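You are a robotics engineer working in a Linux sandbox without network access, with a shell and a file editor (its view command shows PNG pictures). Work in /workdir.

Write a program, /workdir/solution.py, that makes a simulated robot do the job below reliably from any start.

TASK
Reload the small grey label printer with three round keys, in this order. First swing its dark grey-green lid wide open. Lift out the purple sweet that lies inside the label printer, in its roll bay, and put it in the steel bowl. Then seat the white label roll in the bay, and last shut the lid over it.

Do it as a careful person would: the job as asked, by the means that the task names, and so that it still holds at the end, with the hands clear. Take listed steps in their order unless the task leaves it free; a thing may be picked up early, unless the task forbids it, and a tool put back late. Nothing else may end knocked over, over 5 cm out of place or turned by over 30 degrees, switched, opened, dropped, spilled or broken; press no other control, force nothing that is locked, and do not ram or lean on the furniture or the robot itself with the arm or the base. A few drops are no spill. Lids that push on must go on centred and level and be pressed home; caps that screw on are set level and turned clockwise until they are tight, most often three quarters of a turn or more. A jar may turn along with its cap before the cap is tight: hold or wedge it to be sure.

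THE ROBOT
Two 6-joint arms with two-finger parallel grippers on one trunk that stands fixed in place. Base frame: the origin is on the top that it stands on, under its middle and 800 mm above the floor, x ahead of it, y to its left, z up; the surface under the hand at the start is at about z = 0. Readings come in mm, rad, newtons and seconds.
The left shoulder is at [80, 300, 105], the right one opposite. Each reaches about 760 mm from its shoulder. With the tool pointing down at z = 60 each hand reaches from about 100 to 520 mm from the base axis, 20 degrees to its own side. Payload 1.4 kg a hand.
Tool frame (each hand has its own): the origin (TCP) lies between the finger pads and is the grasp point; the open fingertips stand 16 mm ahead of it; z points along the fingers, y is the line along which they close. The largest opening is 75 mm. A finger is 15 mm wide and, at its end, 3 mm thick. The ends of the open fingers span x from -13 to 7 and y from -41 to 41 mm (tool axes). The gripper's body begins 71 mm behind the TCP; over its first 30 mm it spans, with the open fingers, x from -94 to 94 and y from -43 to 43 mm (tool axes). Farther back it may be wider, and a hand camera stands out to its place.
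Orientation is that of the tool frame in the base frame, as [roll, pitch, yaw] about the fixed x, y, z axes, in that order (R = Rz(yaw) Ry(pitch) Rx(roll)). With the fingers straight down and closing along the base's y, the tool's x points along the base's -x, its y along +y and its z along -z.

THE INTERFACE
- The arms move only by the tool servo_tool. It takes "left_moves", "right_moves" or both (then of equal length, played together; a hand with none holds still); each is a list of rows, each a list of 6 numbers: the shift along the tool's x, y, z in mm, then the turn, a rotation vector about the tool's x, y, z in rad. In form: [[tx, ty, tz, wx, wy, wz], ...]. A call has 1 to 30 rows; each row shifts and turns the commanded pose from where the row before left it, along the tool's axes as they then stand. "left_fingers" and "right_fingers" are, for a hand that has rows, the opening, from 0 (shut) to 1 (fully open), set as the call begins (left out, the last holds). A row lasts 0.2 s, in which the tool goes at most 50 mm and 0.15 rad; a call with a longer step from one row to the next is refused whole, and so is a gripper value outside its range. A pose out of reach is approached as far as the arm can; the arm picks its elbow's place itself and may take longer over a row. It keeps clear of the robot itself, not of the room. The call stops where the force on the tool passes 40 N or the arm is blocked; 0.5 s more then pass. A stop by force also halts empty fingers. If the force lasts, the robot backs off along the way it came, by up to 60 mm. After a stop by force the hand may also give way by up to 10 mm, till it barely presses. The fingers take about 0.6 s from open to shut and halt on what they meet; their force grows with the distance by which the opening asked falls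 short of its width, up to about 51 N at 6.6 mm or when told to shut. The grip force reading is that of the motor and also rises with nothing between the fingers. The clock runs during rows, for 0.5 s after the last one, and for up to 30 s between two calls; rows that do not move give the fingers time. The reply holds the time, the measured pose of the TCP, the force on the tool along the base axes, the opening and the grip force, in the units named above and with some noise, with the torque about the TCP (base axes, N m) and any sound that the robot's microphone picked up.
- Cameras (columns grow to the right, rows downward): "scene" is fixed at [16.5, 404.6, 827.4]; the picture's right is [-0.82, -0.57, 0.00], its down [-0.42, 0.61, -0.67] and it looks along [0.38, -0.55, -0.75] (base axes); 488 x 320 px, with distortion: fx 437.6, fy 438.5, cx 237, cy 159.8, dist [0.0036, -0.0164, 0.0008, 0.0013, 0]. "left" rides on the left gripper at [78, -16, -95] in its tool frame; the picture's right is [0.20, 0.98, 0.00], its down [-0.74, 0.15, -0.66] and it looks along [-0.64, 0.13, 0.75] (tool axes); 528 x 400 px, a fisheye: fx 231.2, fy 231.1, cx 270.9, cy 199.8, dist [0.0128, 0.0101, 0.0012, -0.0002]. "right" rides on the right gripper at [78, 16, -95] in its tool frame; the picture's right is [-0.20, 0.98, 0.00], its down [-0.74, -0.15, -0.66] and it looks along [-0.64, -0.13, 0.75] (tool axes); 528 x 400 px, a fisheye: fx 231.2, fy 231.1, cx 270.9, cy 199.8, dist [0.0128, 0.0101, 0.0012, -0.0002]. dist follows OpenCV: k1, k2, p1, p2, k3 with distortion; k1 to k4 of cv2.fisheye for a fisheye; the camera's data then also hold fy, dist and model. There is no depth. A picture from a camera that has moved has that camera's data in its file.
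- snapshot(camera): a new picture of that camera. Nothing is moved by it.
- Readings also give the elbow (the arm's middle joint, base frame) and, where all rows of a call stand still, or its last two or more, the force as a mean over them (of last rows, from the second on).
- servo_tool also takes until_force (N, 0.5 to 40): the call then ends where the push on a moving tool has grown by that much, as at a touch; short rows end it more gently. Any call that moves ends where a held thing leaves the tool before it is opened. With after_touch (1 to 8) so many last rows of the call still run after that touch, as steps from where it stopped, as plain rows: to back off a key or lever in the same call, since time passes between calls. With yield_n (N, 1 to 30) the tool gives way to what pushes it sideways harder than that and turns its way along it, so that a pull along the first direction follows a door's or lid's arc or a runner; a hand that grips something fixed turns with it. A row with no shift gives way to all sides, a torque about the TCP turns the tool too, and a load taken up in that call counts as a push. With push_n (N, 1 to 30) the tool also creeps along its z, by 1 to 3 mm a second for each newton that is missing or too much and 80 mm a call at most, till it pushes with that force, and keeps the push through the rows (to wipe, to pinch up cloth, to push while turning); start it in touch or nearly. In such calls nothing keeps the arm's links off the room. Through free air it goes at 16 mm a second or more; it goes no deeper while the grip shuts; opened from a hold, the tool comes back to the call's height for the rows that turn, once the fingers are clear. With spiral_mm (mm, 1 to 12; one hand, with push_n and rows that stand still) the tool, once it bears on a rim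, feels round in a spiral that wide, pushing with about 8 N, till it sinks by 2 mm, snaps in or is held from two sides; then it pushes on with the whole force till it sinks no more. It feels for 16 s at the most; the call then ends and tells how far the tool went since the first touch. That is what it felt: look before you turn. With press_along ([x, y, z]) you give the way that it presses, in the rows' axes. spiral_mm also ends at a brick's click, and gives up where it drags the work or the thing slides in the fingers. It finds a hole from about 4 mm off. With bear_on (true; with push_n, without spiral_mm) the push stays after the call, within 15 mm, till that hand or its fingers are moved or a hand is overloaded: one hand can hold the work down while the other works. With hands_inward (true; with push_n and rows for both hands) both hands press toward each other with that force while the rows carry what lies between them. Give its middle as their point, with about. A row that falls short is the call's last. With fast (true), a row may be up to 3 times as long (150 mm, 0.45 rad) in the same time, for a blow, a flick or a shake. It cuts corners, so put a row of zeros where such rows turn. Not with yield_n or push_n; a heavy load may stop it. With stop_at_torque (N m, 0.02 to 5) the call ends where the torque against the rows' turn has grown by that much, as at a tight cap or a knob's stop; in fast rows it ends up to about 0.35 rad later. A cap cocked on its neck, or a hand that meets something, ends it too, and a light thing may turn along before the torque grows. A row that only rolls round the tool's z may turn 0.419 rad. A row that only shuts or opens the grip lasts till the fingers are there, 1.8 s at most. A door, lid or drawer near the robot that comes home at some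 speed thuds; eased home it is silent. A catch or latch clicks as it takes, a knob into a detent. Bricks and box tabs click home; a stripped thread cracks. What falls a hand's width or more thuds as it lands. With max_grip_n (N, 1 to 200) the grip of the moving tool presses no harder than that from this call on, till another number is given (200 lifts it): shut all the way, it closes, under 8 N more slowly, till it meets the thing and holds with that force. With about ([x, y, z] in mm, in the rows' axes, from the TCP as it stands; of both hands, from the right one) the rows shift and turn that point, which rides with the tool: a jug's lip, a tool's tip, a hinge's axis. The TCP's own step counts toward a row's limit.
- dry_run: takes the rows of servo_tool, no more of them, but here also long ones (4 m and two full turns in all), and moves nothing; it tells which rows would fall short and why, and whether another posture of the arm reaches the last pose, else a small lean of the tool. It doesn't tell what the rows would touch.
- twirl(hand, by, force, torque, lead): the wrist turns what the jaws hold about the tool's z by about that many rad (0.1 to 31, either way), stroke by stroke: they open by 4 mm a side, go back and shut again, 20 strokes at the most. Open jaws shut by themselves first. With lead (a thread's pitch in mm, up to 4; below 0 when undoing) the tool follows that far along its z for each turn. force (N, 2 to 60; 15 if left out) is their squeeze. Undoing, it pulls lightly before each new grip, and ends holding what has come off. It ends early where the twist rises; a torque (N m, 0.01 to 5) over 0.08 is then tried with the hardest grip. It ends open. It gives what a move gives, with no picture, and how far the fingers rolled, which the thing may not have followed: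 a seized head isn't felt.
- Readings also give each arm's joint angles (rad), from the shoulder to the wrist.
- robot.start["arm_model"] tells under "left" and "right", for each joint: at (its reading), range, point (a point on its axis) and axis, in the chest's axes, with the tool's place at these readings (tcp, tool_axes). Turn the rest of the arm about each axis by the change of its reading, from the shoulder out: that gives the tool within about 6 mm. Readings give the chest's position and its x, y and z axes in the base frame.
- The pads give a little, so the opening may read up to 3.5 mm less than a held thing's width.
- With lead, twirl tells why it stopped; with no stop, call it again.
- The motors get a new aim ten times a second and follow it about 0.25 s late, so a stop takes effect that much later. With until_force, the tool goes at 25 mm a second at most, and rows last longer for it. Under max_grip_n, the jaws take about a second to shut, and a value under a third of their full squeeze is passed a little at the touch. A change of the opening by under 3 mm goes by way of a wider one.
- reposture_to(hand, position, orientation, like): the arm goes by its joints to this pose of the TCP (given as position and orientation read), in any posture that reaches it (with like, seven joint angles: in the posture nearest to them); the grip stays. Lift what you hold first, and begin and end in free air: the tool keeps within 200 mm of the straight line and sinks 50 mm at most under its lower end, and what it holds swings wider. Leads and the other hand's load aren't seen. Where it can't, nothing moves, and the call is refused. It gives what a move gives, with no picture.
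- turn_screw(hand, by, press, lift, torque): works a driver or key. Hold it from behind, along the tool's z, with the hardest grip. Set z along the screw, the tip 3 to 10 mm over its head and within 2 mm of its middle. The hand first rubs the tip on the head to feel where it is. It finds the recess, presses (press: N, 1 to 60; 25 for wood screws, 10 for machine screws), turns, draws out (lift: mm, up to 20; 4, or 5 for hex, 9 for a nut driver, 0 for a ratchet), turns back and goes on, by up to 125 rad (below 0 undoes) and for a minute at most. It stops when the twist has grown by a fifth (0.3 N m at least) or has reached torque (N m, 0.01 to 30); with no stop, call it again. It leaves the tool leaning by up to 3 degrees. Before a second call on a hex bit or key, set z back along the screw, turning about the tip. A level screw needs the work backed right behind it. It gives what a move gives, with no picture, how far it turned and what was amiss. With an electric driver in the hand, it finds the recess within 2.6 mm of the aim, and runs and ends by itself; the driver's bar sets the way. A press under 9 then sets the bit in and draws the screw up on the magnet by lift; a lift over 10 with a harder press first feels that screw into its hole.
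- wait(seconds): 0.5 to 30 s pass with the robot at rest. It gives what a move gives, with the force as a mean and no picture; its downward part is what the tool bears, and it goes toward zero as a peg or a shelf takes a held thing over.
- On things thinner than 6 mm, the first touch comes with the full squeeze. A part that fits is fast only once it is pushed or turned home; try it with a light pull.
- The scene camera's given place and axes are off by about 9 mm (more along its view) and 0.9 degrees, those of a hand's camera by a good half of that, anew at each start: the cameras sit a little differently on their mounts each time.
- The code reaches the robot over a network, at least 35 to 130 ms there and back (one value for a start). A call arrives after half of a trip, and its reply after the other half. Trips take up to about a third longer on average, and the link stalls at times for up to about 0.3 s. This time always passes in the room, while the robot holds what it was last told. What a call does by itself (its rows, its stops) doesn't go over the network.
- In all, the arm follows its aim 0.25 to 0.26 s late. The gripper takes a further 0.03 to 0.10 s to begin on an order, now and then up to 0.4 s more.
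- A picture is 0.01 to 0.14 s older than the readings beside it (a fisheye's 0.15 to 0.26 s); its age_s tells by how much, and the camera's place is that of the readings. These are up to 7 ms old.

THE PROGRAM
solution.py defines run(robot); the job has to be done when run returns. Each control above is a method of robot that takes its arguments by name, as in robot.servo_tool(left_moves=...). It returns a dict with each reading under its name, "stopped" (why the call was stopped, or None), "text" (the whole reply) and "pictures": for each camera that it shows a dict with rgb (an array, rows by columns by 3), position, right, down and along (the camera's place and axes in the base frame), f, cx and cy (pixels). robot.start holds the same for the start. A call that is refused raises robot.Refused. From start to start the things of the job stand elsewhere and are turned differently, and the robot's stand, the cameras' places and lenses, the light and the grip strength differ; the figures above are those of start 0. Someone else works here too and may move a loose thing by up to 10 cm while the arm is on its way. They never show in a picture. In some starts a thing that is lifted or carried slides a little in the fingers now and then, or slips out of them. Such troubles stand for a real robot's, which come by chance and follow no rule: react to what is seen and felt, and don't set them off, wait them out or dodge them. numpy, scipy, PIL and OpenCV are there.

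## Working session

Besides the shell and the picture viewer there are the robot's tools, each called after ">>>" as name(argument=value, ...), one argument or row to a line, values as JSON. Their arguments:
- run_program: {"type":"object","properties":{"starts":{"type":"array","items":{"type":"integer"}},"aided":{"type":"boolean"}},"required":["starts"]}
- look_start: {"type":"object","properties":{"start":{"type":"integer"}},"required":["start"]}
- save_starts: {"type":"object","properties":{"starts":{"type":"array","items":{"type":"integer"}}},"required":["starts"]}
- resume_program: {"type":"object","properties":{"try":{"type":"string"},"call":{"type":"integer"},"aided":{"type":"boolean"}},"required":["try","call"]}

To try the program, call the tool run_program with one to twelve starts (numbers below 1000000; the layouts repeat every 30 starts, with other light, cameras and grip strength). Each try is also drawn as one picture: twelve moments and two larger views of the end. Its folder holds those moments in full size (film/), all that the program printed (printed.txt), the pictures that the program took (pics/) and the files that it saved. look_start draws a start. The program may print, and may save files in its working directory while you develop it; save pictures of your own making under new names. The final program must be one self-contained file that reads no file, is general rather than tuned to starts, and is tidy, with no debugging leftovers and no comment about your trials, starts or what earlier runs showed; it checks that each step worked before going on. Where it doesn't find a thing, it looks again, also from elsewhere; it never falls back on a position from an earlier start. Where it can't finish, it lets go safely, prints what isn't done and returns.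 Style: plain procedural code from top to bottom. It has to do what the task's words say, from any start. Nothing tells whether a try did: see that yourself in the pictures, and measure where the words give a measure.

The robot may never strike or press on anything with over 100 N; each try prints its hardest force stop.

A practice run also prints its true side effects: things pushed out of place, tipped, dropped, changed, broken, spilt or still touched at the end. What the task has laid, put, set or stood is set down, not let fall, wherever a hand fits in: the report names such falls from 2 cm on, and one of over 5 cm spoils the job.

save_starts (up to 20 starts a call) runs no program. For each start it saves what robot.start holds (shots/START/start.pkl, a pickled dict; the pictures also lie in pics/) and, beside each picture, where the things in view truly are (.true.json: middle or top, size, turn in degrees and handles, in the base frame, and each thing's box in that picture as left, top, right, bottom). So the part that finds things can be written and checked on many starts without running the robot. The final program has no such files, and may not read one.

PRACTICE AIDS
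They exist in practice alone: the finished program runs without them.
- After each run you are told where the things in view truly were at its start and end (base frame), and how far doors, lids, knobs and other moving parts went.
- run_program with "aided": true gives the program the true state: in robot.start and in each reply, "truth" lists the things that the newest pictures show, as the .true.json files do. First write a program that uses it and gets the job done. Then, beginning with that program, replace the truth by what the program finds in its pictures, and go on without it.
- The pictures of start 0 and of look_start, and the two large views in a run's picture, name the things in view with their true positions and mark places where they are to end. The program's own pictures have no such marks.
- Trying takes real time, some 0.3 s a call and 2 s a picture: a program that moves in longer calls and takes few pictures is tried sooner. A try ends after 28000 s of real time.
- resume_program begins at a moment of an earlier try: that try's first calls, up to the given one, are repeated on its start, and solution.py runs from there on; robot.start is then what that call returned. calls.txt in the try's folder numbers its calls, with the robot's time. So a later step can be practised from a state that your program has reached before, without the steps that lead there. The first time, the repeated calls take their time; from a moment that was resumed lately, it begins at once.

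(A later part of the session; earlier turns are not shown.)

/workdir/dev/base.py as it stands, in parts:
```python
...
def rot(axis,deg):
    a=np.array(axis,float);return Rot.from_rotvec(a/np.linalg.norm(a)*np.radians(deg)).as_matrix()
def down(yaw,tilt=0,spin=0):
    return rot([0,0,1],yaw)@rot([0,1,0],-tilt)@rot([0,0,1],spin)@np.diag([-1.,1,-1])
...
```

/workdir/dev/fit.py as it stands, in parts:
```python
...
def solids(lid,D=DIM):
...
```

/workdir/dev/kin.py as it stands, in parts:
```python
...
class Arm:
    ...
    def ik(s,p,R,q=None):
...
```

View /workdir/m.png

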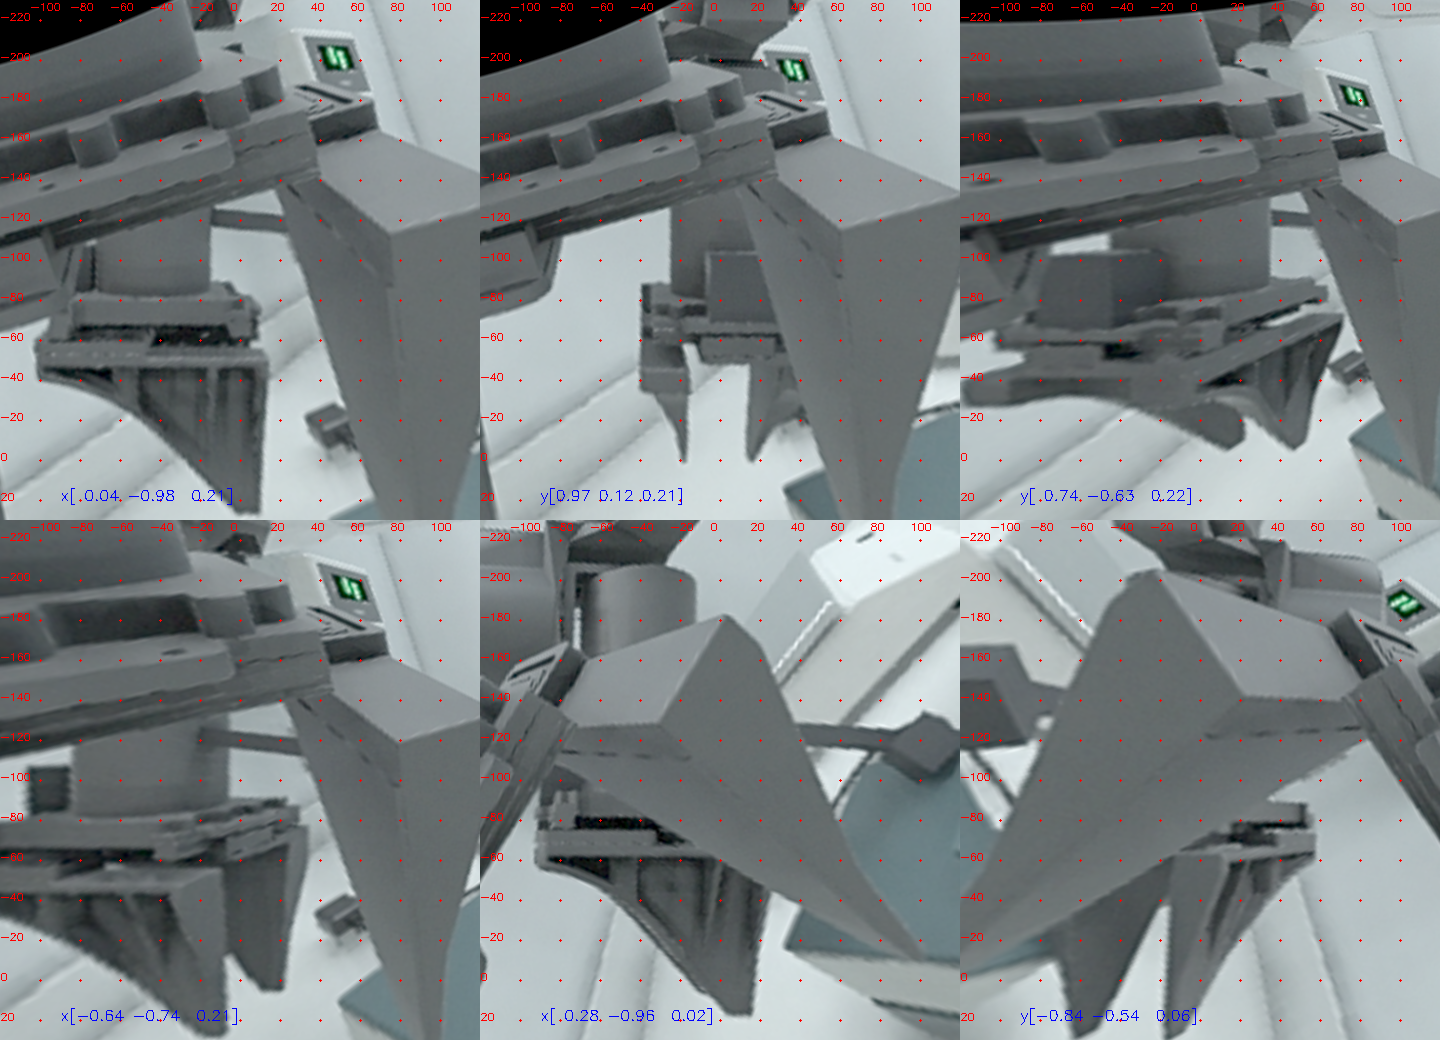

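```bash
cd /workdir
cat > t2.py <<'E'
for f in ['base','kin','cam','fit']:exec(open(f'dev/{f}.py').read())
def hull(h,w):
    P=[]
    for s in(-1,1):
        for z,x0,x1,t in[(0,-17,8,5),(-10,-25,9,7),(-20,-33,9,10),(-30,-42,10,14),(-43,-60,10,20),(-52,-92,10,24)]:
            P+=[(x,s*(w/2+t),z) for x in np.linspace(x0,x1,5)]
    P+=[(x,y,z) for x in np.linspace(-94,10,6) for y in np.linspace(-45,45,5) for z in(-55,-70,-85)]
    P+=[(-44+31*np.cos(a),31*np.sin(a),z) for a in np.arange(8)*np.pi/4 for z in(-110,-140,-170,-200)]
    y=MOUNT[h][0][1]
    P+=[(88+a,y+b,-108+c) for a,c in((20,0),(-20,0),(0,20),(0,-20)) for b in(-16,16)]+[(x,y/2,-115) for x in(0,20,40,60)]
    return np.array(P,float)
def clear(P,lid):
    D=[]
    for lo,hi,t,Q in solids(lid)[:7]:
        X=(P-PIVOT)@Q;e=np.maximum(lo-X,X-hi);D.append(np.linalg.norm(np.maximum(e,0),axis=1)+np.minimum(e.max(1),0))
    D=np.array(D[1:]);k=np.unravel_index(D.argmin(),D.shape);return D.min(),k[0]+1,k[1]
s=pickle.load(open('shots/0/start.pkl','rb'));A=Arm(s,'left');Q=rot([0,0,1],-130);H=hull('left',38)
for psi in(0,-10,-20):
  for tilt in(10,15,20,25,30,35,40):
    R=down(psi,tilt);o=[]
    for dy in(-100,0,50):
        o.append(A.ik(Q@[0,50,45]+[267,11+dy,0]-R[:,2]*16,R)[1])
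    o.append(A.ik(Q@[0,30,125]+[267,-89,0]-R[:,2]*16,R)[1])
    Rp=Q.T@R;print(psi,tilt,np.array(o),[('%.0f'%c[0],int(c[1]),H[c[2]].round().tolist()) for c in[clear((H-[0,0,16])@Rp.T+[0,50,45],l) for l in(97,104)]])
A=Arm(s,'right');H=hull('right',52)
for tilt in(0,10,20,30):
    R=down(50,tilt);Rp=Q.T@R;print('roll',tilt,[A.ik(Q@[0,50,z]+[267,11+dy,0],R)[1].round(2) for dy in(-100,50) for z in(64,135)],clear(H@Rp.T+[0,50,66],97))
E
python3 t2.py
```

```text
0 10 [ 0.07  0.43  0.51 -9.  ] [('-3', 6, [-66.0, -43.0, -52.0]), ('-2', 6, [-73.0, -45.0, -55.0])]
0 15 [ 0.2   0.5   0.58 -9.  ] [('-2', 6, [-94.0, -22.0, -55.0]), ('-2', 6, [-94.0, -45.0, -70.0])]
0 20 [ 0.3   0.58  0.66 -0.05] [('-2', 6, [-94.0, -45.0, -70.0]), ('-2', 6, [-94.0, -45.0, -55.0])]
0 25 [0.39 0.65 0.73 0.07] [('-2', 6, [-94.0, -45.0, -55.0]), ('5', 6, [-94.0, -45.0, -55.0])]
0 30 [0.47 0.73 0.81 0.17] [('3', 2, [10.0, -39.0, -43.0]), ('3', 2, [10.0, -39.0, -43.0])]
0 35 [0.55 0.8  0.88 0.25] [('-0', 1, [10.0, 39.0, -43.0]), ('-0', 1, [10.0, 39.0, -43.0])]
0 40 [0.62 0.87 0.95 0.33] [('-4', 1, [10.0, 39.0, -43.0]), ('-4', 1, [10.0, 39.0, -43.0])]
-10 10 [ 0.1   0.45  0.53 -9.  ] [('-3', 6, [-94.0, 0.0, -55.0]), ('-3', 6, [-73.0, -45.0, -55.0])]
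-10 15 [ 0.26  0.54  0.62 -0.17] [('-1', 6, [-94.0, -22.0, -70.0]), ('-1', 6, [-94.0, -45.0, -70.0])]
-10 20 [0.38 0.64 0.71 0.06] [('-2', 6, [-94.0, -45.0, -70.0]), ('-2', 6, [-94.0, -45.0, -55.0])]
-10 25 [0.5  0.73 0.8  0.2 ] [('-1', 6, [-94.0, -45.0, -55.0]), ('6', 6, [-94.0, -45.0, -55.0])]
-10 30 [0.6  0.83 0.9  0.31] [('4', 2, [10.0, -39.0, -43.0]), ('4', 2, [10.0, -39.0, -43.0])]
-10 35 [0.71 0.92 0.99 0.42] [('0', 2, [10.0, -39.0, -43.0]), ('0', 2, [10.0, -39.0, -43.0])]
-10 40 [0.81 1.   0.92 0.53] [('-3', 1, [10.0, 39.0, -43.0]), ('-3', 1, [10.0, 39.0, -43.0])]
-20 10 [ 0.12  0.47  0.54 -9.  ] [('-1', 6, [-94.0, 0.0, -70.0]), ('-3', 6, [-94.0, 0.0, -55.0])]
-20 15 [ 0.31  0.58  0.65 -0.06] [('-3', 6, [-94.0, -22.0, -70.0]), ('-2', 6, [-94.0, -45.0, -70.0])]
-20 20 [0.45 0.69 0.75 0.15] [('-1', 6, [-94.0, -45.0, -70.0]), ('-0', 6, [-94.0, -45.0, -55.0])]
-20 25 [0.59 0.8  0.86 0.3 ] [('2', 6, [-94.0, -45.0, -55.0]), ('9', 6, [-94.0, -45.0, -55.0])]
-20 30 [0.72 0.91 0.97 0.43] [('5', 1, [88.0, 0.0, -88.0]), ('5', 1, [88.0, 0.0, -88.0])]
-20 35 [0.84 1.02 0.94 0.56] [('4', 1, [10.0, 39.0, -43.0]), ('4', 1, [10.0, 39.0, -43.0])]
-20 40 [0.97 1.03 0.85 0.68] [('0', 1, [10.0, 39.0, -43.0]), ('0', 1, [10.0, 39.0, -43.0])]
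roll 0 [np.float64(0.41), np.float64(0.14), np.float64(0.17), np.float64(-0.21)] (np.float64(15.202218626803814), np.int64(6), np.int64(27))
roll 10 [np.float64(0.61), np.float64(0.33), np.float64(0.46), np.float64(0.16)] (np.float64(14.89431833625307), np.int64(6), np.int64(29))
roll 20 [np.float64(0.8), np.float64(0.52), np.float64(0.73), np.float64(0.45)] (np.float64(14.403220647039552), np.int64(6), np.int64(29))
roll 30 [np.float64(0.81), np.float64(0.71), np.float64(1.0), np.float64(0.72)] (np.float64(13.743847313942549), np.int64(6), np.int64(29))
```

```bash
cd /workdir && ls && cat dev/base.py dev/kin.py dev/cam.py
```

```text
D.pkl
V.pkl
ba.py
ba2.py
crop.py
dev
m.png
m0.png
m1.png
m2.png
mont.py
pics
reg.py
reg2.py
runs
shots
solution.py
start0
summ.py
t.py
t2.py
z.png
z.py
z2.png
import numpy as np, cv2, pickle, time
from scipy.spatial.transform import Rotation as Rot
np.set_printoptions(precision=2, suppress=True, linewidth=170)
LOG=[];VERB=1
def pose_of(r,h):
    return np.array(r[h+'_position'],float), Rot.from_euler('xyz',r[h+'_orientation']).as_matrix()
def rot(axis,deg):
    a=np.array(axis,float);return Rot.from_rotvec(a/np.linalg.norm(a)*np.radians(deg)).as_matrix()
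def down(yaw,tilt=0,spin=0):
    return rot([0,0,1],yaw)@rot([0,1,0],-tilt)@rot([0,0,1],spin)@np.diag([-1.,1,-1])
def rows_to(p0,R0,p1,R1,step=30,turn=0.12):
    w=Rot.from_matrix(R0.T@R1).as_rotvec()
    n=max(1,int(np.ceil(max(np.linalg.norm(p1-p0)/step,np.linalg.norm(w)/turn))))
    rows=[];R=R0
    for i in range(n):
        rows.append([*map(float,R.T@(p1-p0)/n),*map(float,w/n)])
        R=R@Rot.from_rotvec(w/n).as_matrix()
    return rows
class S: pass
def init(robot):
    S.robot=robot;S.last=robot.start
    S.cmd={h:pose_of(robot.start,h) for h in('left','right')}
    S.arm={h:Arm(robot.start,h) for h in('left','right')} if 'arm_model' in robot.start else None
    S.truth={}
    note(robot.start)
def note(r):
    for t in r.get('truth',[]):S.truth[t['name']]=t
def show(tag,h):
    r=S.last;p,R=pose_of(r,h);note(r)
    ex=[l for l in r['text'].split('\n') if not l.startswith(('clock','left_','right_','chest')) and 'allow a turn' not in l]
    if VERB or ex: print(tag,h[0],'t',r['clock'],'p',p,'err',p-S.cmd[h][0],'rerr',np.degrees(Rot.from_matrix(R@S.cmd[h][1].T).as_rotvec()).round(1),'F',r[h+'_ft_force'],'w',r[h+'_gripper_width'],r[h+'_finger_force'],r['stopped'] or '','lid',S.truth.get('lid of the label printer',{}).get('now'),ex or '')
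def send(h,rows,fingers=None,**kw):
    for i in range(0,len(rows),30):
        a={h+'_moves':rows[i:i+30]}
        if fingers is not None:a[h+'_fingers']=fingers
        S.last=S.robot.servo_tool(**a,**kw)
        if S.last['stopped']:break
    return S.last
def path(h,poses,fingers=None,step=30,turn=0.12,tag='go',**kw):
    rows=[];c=S.cmd[h]
    for p,R in poses:
        p=np.array(p,float);rows+=rows_to(*c,p,R,step,turn);c=(p,R)
    send(h,rows,fingers,**kw)
    S.cmd[h]=c;show(tag,h)
    if S.last['stopped'] or 'out of reach' in S.last['text']: S.cmd[h]=pose_of(S.last,h)
def go(h,p,R=None,fingers=None,**kw):
    path(h,[(p,S.cmd[h][1] if R is None else R)],fingers,**kw)
def grip(h,mm,n=3,**kw):
    send(h,[[0]*6]*n,mm/75,**kw);show('grip',h)
def snap(c,tag=''):
    r=S.robot.snapshot(camera=c);note(r)
    LOG.append((tag,c,r,S.last));pickle.dump(LOG,open('log.pkl','wb'))
    return r
def PF(u,v,z):
    c=S.truth['label printer']['centre']
    return np.array([c[0],c[1],0])+rot([0,0,1],-130)@np.array([u,v,z],float)
JJ=[0,1,3,4,5,6]
class Arm:
    def __init__(s,start,h):
        m=start['arm_model'][h];C=np.array(start['chest axes']).T;c=np.array(start['chest position'])
        s.at=np.array(m['at'])[JJ];s.rng=np.array(m['range'])[JJ]
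        s.pt=np.array(m['point'])[JJ]@C.T+c;s.ax=np.array(m['axis'])[JJ]@C.T
        s.ax/=np.linalg.norm(s.ax,axis=1)[:,None]
        s.p0=C@np.array(m['tcp'])+c;s.R0=Rot.from_matrix(C@np.array(m['tool_axes']).T).as_matrix()
    def fk(s,q):
        R=np.eye(3);t=np.zeros(3);P=[];A=[]
        for i in range(6):
            P.append(R@s.pt[i]+t);A.append(R@s.ax[i])
            Q=cv2.Rodrigues(s.ax[i]*(q[i]-s.at[i]))[0]
            t=t+R@(s.pt[i]-Q@s.pt[i]);R=R@Q
        return R@s.p0+t,R@s.R0,np.array(P),np.array(A)
    def ik(s,p,R,q=None):
        q=s.at.copy() if q is None else np.array(q,float)
        for it in range(60):
            pp,RR,P,A=s.fk(q)
            e=np.r_[(p-pp)/200,cv2.Rodrigues(R@RR.T)[0].ravel()]
            if np.linalg.norm(e)<1e-4:break
            J=np.vstack([np.cross(A,pp-P).T/200,A.T])
            d=np.linalg.solve(J.T@J+1e-3*np.eye(6),J.T@e)
            q+=d*min(1,0.4/np.abs(d).max())
        m=np.minimum(q-s.rng[:,0],s.rng[:,1]-q)
        return q,(m.min() if np.linalg.norm(e)<2e-3 else -9)
def joints(h): return np.array(S.last[h+'_joint angles'])[JJ]
def swing(h,p,R,fingers=None,tag='swing'):
    A=S.arm[h];q0,_=A.ik(*S.cmd[h],joints(h));q1,m=A.ik(np.array(p,float),R,q0)
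    if m<0.02: print('unreachable',p,m);return False
    n=int(np.abs(q1-q0).max()/0.1)+1
    path(h,[A.fk(q0+(q1-q0)*t)[:2] for t in np.linspace(0,1,n+1)[1:]],fingers,step=45,turn=0.14,tag=tag);return True
def cam_pose(c):
    return np.array(c['position'],float),Rot.from_matrix(np.array([c['right'],c['down'],c['along']]).T).as_matrix()
def pix(c,X):
    X=np.atleast_2d(X);k=c['dist']
    if c['model']=='fisheye':
        r=np.hypot(X[:,0],X[:,1])+1e-9;t=np.arctan2(r,X[:,2])
        s=t*(1+k[0]*t**2+k[1]*t**4+k[2]*t**6+k[3]*t**8)/r;x,y=X[:,0]*s,X[:,1]*s
    else:
        a,b=X[:,0]/X[:,2],X[:,1]/X[:,2];r=a*a+b*b;s=1+k[0]*r+k[1]*r*r+k[4]*r**3
        x=a*s+2*k[2]*a*b+k[3]*(r+2*a*a);y=b*s+k[2]*(r+2*b*b)+2*k[3]*a*b
    return np.c_[x*c['f']+c['cx'],y*c['fy']+c['cy']]
def proj(c,X,pose=None):
    p,R=pose or cam_pose(c)
    return pix(c,(np.atleast_2d(X)-p)@R)
def rays(c,uv):
    uv=np.atleast_2d(uv).astype(float);x=(uv[:,0]-c['cx'])/c['f'];y=(uv[:,1]-c['cy'])/c['fy'];k=c['dist']
    if c['model']=='fisheye':
        d=np.hypot(x,y)+1e-9;t=d.copy()
        for i in range(8):t=d/(1+k[0]*t**2+k[1]*t**4+k[2]*t**6+k[3]*t**8)
        return np.c_[x/d*np.sin(t),y/d*np.sin(t),np.cos(t)]
    K=np.array([[c['f'],0,c['cx']],[0,c['fy'],c['cy']],[0,0,1]])
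    v=np.c_[cv2.undistortPoints(uv[:,None],K,np.array(k))[:,0],np.ones(len(uv))]
    return v/np.linalg.norm(v,axis=1)[:,None]
```

```bash
cd /workdir && cat dev/fit.py dev/fing.py && ls dev runs && cat t2.py
```

```text
from scipy.ndimage import map_coordinates
DIM={'bu': 60.98, 'bv0': -65.66, 'bv1': 110, 'bz': 42.09, 'pu': 59.77, 'pv0': -66.2, 'pv1': -6.36, 'wi': 55.15, 'wb': 106.29, 'lu': 59.39, 'lv0': -2.84, 'lv1': 109.18, 'lz0': 89.75, 'lz1': 95.37, 'tu': 40.17, 'tv0': -111.48, 'tz0': 35.28, 'tz1': 37.15, 'kr': 11.28, 'kz': 90.25, 'ku': 38.08, 'kv': -43.19, 'eu': -55.55, 'ev': -57.09, 'er': 2.64, 'fz': 39.0, 'wv1': 110.97}
PIVOT=np.array([0,111,89.])
def solids(lid,D=DIM):
    I=np.eye(3);Q=rot([1,0,0],-lid);g=type('D',(),D)
    B=[((-g.bu,g.bv0,0),(g.bu,g.bv1,g.bz),0,I),((-g.pu,g.pv0,g.bz),(g.pu,g.pv1,88),1,I),
       ((g.wi,g.pv1,g.bz),(g.pu,g.wv1,88),1,I),((-g.pu,g.pv1,g.bz),(-g.wi,g.wv1,88),1,I),((-g.wi,g.wb,g.bz),(g.wi,g.wv1,88),1,I),
       ((-g.tu,g.tv0,g.tz0),(g.tu,g.bv0,g.tz1),0,I),((-g.lu,g.lv0,g.lz0),(g.lu,g.lv1,g.lz1),0,Q),
       ((-g.bu-8,g.bv0-8,-1),(g.bu+8,g.bv1+8,5),np.nan,I),((-g.tu-4,g.bv0-5,g.bz-2),(g.tu+4,g.bv0,g.bz+10),np.nan,I),
       ((-27,-3.5,g.lz1),(27,6.5,113),np.nan,Q)]
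    if lid<5:B+=[((-g.wi+4,g.pv1,g.bz),(g.wi-4,g.wb,87),0,I),((-g.pu-1,g.pv1,g.bz),(-g.wi+4,g.lv0+1,89),np.nan,I),((g.wi-4,g.pv1,g.bz),(g.pu+1,g.lv0+1,89),np.nan,I)]
    else:B+=[((-32,18,g.bz),(32,82,60),np.nan,I)]
    return [(np.array(a,float)-PIVOT,np.array(b,float)-PIVOT,t,q) for a,b,t,q in B]
def cast(B,o,d):
    best=np.full(len(d),1e9);tone=np.ones(len(d))
    for lo,hi,t,Q in B:
        oo=(o-PIVOT)@Q;dd=d@Q+1e-12;a=(lo-oo)/dd;b=(hi-oo)/dd
        near=np.minimum(a,b).max(1);far=np.maximum(a,b).min(1)
        hit=(near<far)&(near>0)&(near<best);best[hit]=near[hit];tone[hit]=t
    return best,tone
def samples(lid,D=DIM):
    X=[];T=[];onlid=[];ring=[]
    for j,(lo,hi,t,Q) in enumerate(solids(lid,D)[:7]):
        l0,h0=solids(0)[j][:2]
        for a in range(3):
            n=int((h0[a]-l0[a]-8)/4)
            if n<2:continue
            b,c=(a+1)%3,(a+2)%3
            for sb in(lo,hi):
                for sc in(lo,hi):
                    P=np.zeros((n,3));P[:,a]=np.linspace(lo[a]+4,hi[a]-4,n);P[:,b]=sb[b];P[:,c]=sc[c]
                    X.append(P@Q.T+PIVOT);T.append(np.tile(Q[:,a],(n,1)));onlid+=[j==6]*n;ring+=[False]*n
    for u,v,z,r,n in[(s*D['ku'],D['kv'],D['kz'],D['kr'],16) for s in(-1,0,1)]+[(D['eu'],D['ev'],88.2,D['er'],4)]:
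        a=np.arange(n)*2*np.pi/n
        X.append(np.c_[u+r*np.cos(a),v+r*np.sin(a),z+0*a]);T.append(np.c_[-np.sin(a),np.cos(a),0*a]);onlid+=[False]*n;ring+=[True]*n
    return np.vstack(X),np.vstack(T),np.array(onlid),np.array(ring)
def clear_view(c,h,width):
    H,W=c['rgb'].shape[:2];m=np.zeros((H,W),np.uint8)
    if h=='scene':m[3:-3,3:-3]=1;return m
    cv2.circle(m,(int(c['cx']),int(c['cy'])),258,1,-1);m[:3]=0;m[310:]=0
    cp,CR=MOUNT[h]
    for s in(-1,1):
        w=width/2
        P=[(x,s*(w+y),z) for x,y,z in[(8,-1,19),(8,5,19),(-14,-1,19),(-14,5,19),(-8,33,-48),(-8,-1,-48),(-70,33,-66),(-70,-1,-66),(-15,33,-66),(-15,-1,-66)]]
        cv2.fillConvexPoly(m,cv2.convexHull(proj(c,np.array(P,float),(cp,CR)).astype(np.int32)),0)
    return cv2.erode(m,np.ones((7,7),np.uint8))
MOUNT={'left':(np.array([78,-16,-95.]),Rot.from_rotvec([-34.35,-28,74.7],degrees=True).as_matrix()),'right':(np.array([78,16,-95.]),Rot.from_rotvec([-29.5,-36.3,96.8],degrees=True).as_matrix())}
def look_up(img,uv,order=1):
    return map_coordinates(img,[uv[...,1],uv[...,0]],order=order,mode='constant')
def visible(c,pose,lid,mask):
    X,T,onlid,ring=samples(lid);B=solids(lid);o=pose[0]
    d=X-o;L=np.linalg.norm(d,axis=1);d/=L[:,None]
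    n=np.cross(d,T);n/=np.linalg.norm(n,axis=1)[:,None]+1e-9
    seen=cast(B,o,d)[0]>L-1.5
    t=[cast(B,o,X+s*n-o)[1] for s in(-3,-.4,.4,3)]
    sign=np.where((t[0]==t[1])&(t[2]==t[3]),t[2]-t[1],0)
    sign[ring]=np.where(d[ring,2]<-0.3,1,0)
    uv=proj(c,X,pose);tg=proj(c,X+T*.1,pose)-uv;N=np.c_[-tg[:,1],tg[:,0]];N/=np.linalg.norm(N,axis=1)[:,None]+1e-12
    N*=np.sign(((proj(c,X+n*.1,pose)-uv)*N).sum(1))[:,None]
    ok=seen&(np.abs(sign)==1)&(look_up(mask,uv,0)>0)
    return np.flatnonzero(ok),X[ok],uv[ok],N[ok]*sign[ok,None],onlid[ok]
def grey(c):
    g=cv2.GaussianBlur(c['rgb'].astype(np.float32).mean(2),(0,0),0.7)
    return g/np.percentile(g,75)
def nudge(pose,d):
    return pose[0]+d[:3],cv2.Rodrigues(np.radians(d[3:6]))[0]@pose[1]
def coarse(c,pose,lid,mask,g,reach=40):
    b=cv2.GaussianBlur(g,(0,0),1.6);gx=cv2.Sobel(b,-1,1,0)/8*mask;gy=cv2.Sobel(b,-1,0,1)/8*mask
    i,X,uv,N,_=visible(c,pose,lid,np.ones_like(mask));X=X[::2];N=N[::2]
    best=(-1,pose);H,W=g.shape
    if len(X)<10:return pose
    a=np.arange(-reach,reach+1,2.5)/c['f']
    for roll in(-4.5,-1.5,1.5,4.5):
        for ax in a:
            Rs=Rot.from_rotvec(np.c_[np.full(len(a),ax),a,np.full(len(a),np.radians(roll))]).as_matrix()
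            q=pix(c,(((X-pose[0])@pose[1])@Rs).reshape(-1,3)).round().astype(int).reshape(len(a),-1,2)
            x=q[...,0].clip(0,W-1);y=q[...,1].clip(0,H-1)
            s=np.clip(gx[y,x]*N[:,0]+gy[y,x]*N[:,1],-0.02,0.04).sum(1);k=s.argmax()
            if s[k]>best[0]:best=(s[k],(pose[0],pose[1]@Rs[k]))
    return best[1]
def find_edges(g,uv,N,W):
    s=np.arange(-W-1,W+1.01,0.5);pr=look_up(g,uv[:,None]+N[:,None]*s[:,None])
    gr=(pr[:,2:]-pr[:,:-2]);s=s[1:-1]
    peak=(gr[:,1:-1]>=gr[:,:-2])&(gr[:,1:-1]>=gr[:,2:])
    k=(np.minimum(gr[:,1:-1],0.12)*peak*(1-0.5*(s[1:-1]/W)**2)).argmax(1)+1;r=np.arange(len(uv))
    a,b,cc=gr[r,k-1],gr[r,k],gr[r,k+1]
    off=s[k]+0.25*np.clip((a-cc)/np.minimum(a-2*b+cc,-1e-6),-2,2)
    return uv+N*off[:,None],(b>0.035)&peak[r,k-1]
def fit_printer(c,h,width,pose,lid=0.,search=True):
    g=grey(c);mask=clear_view(c,h,width);prior=pose
    if search:pose=coarse(c,pose,lid,mask,g)
    for W in(10,8,6,4,3,2.5):
        idx,X,uv,N,onlid=visible(c,pose,lid,mask)
        if len(X)<20:return None
        m,ok=find_edges(g,uv,N,W)
        def res(d):
            Y=X.copy()
            if lid>5:Y[onlid]=(X[onlid]-PIVOT)@rot([1,0,0],-d[6]).T+PIVOT
            p=nudge(pose,d)
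            return np.r_[((proj(c,Y,p)-m)*N).sum(1)*ok,(p[0]-prior[0])/8,cv2.Rodrigues(p[1]@prior[1].T)[0].ravel()/0.05,d[6]/10]
        d=np.zeros(7)
        for it in range(3):
            r=res(d);J=np.array([(res(d+e*1e-3)-r)/1e-3 for e in np.eye(7)]).T
            w=np.r_[1/(1+(r[:-7]/(W/4))**2),np.ones(7)]
            Hs=J.T@(J*w[:,None]);d-=np.linalg.solve(Hs,J.T@(w*r))
        r=res(d)[:-7];pose=nudge(pose,d);lid+=d[6]
    good=ok&(np.abs(r)<1.2)
    return dict(pose=pose,lid=lid,share=good.mean(),n=good.sum(),idx=idx[good],X=X[good],m=m[good],N=N[good],rms=r[good].std(),info=Hs,uv=uv,good=good,mask=mask)
def in_printer(pose,xy,yaw):
    Q=rot([0,0,1],yaw);return Q.T@(pose[0]-[xy[0],xy[1],0]),Q.T@pose[1]
FING=np.array([[-6.7,0,14],[-33,0,-21],[6,1.9,14],[6,5.6,-5],[6.5,11.5,-25],[4.5,0.7,16],[4.5,1.7,16]])
def finger_edges(width,F=None):
    F=FING if F is None else F
    X=[];T=[]
    for s in(-1,1):
        P=(F+[0,width/2,0])*[1,s,1]
        for a,b,n,k in((0,1,12,-1),(2,3,6,1),(3,4,6,1),(5,6,4,-1)):
            X.append(np.linspace(P[a],P[b],n));T.append(np.tile((P[b]-P[a])*k*s,(n,1)))
    return np.vstack(X),np.vstack(T)
def fit_mount(c,g,h,width):
    X,T=finger_edges(width);cp,CR=MOUNT[h]
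    uv=proj(c,X,(cp,CR));tg=proj(c,X+T*.01,(cp,CR))-uv
    N=np.c_[tg[:,1],-tg[:,0]]/np.linalg.norm(tg,axis=1)[:,None]
    b=cv2.GaussianBlur(g,(0,0),1.5);gx=cv2.Sobel(b,-1,1,0)/8;gy=cv2.Sobel(b,-1,0,1)/8
    a=np.arange(-14,14.1,1.);grid=np.stack(np.meshgrid(a,a,a[::2]),-1).reshape(-1,3)@CR.T
    q=pix(c,((X[None]-cp-grid[:,None])@CR).reshape(-1,3)).round().astype(int).reshape(len(grid),-1,2)
    s=np.clip(gx[q[...,1],q[...,0]]*N[:,0]+gy[q[...,1],q[...,0]]*N[:,1],-.02,.06).sum(1)
    t=grid[s.argmax()].copy()
    for W in(4,3,2,2):
        uv=proj(c,X,(cp+t,CR));m,ok=find_edges(g,uv,N,W)
        r=((uv-m)*N).sum(1);J=np.array([((proj(c,X,(cp+t+e*.01,CR))-uv)*N).sum(1)/.01 for e in np.eye(3)]).T
        w=ok/(1+(r/(W/3))**2);t-=np.linalg.solve(J.T@(J*w[:,None])+np.eye(3)/50,J.T@(w*r)+t/50)
    return t,ok&(np.abs(r)<1.5),m,N
dev:
base.py
cam.py
e1.py
fing.py
fit.py
kin.py

runs:
003_start0
004_start0
005_start0
006_start0
007_start0
007_start1
007_start16
007_start2
008_start0
for f in ['base','kin','cam','fit']:exec(open(f'dev/{f}.py').read())
def hull(h,w):
    P=[]
    for s in(-1,1):
        for z,x0,x1,t in[(0,-17,8,5),(-10,-25,9,7),(-20,-33,9,10),(-30,-42,10,14),(-43,-60,10,20),(-52,-92,10,24)]:
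            P+=[(x,s*(w/2+t),z) for x in np.linspace(x0,x1,5)]
    P+=[(x,y,z) for x in np.linspace(-94,10,6) for y in np.linspace(-45,45,5) for z in(-55,-70,-85)]
    P+=[(-44+31*np.cos(a),31*np.sin(a),z) for a in np.arange(8)*np.pi/4 for z in(-110,-140,-170,-200)]
    y=MOUNT[h][0][1]
    P+=[(88+a,y+b,-108+c) for a,c in((20,0),(-20,0),(0,20),(0,-20)) for b in(-16,16)]+[(x,y/2,-115) for x in(0,20,40,60)]
    return np.array(P,float)
def clear(P,lid):
    D=[]
    for lo,hi,t,Q in solids(lid)[:7]:
        X=(P-PIVOT)@Q;e=np.maximum(lo-X,X-hi);D.append(np.linalg.norm(np.maximum(e,0),axis=1)+np.minimum(e.max(1),0))
    D=np.array(D[1:]);k=np.unravel_index(D.argmin(),D.shape);return D.min(),k[0]+1,k[1]
s=pickle.load(open('shots/0/start.pkl','rb'));A=Arm(s,'left');Q=rot([0,0,1],-130);H=hull('left',38)
for psi in(0,-10,-20):
  for tilt in(10,15,20,25,30,35,40):
    R=down(psi,tilt);o=[]
    for dy in(-100,0,50):
        o.append(A.ik(Q@[0,50,45]+[267,11+dy,0]-R[:,2]*16,R)[1])
    o.append(A.ik(Q@[0,30,125]+[267,-89,0]-R[:,2]*16,R)[1])
    Rp=Q.T@R;print(psi,tilt,np.array(o),[('%.0f'%c[0],int(c[1]),H[c[2]].round().tolist()) for c in[clear((H-[0,0,16])@Rp.T+[0,50,45],l) for l in(97,104)]])
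A=Arm(s,'right');H=hull('right',52)
for tilt in(0,10,20,30):
    R=down(50,tilt);Rp=Q.T@R;print('roll',tilt,[A.ik(Q@[0,50,z]+[267,11+dy,0],R)[1].round(2) for dy in(-100,50) for z in(64,135)],clear(H@Rp.T+[0,50,66],97))
```

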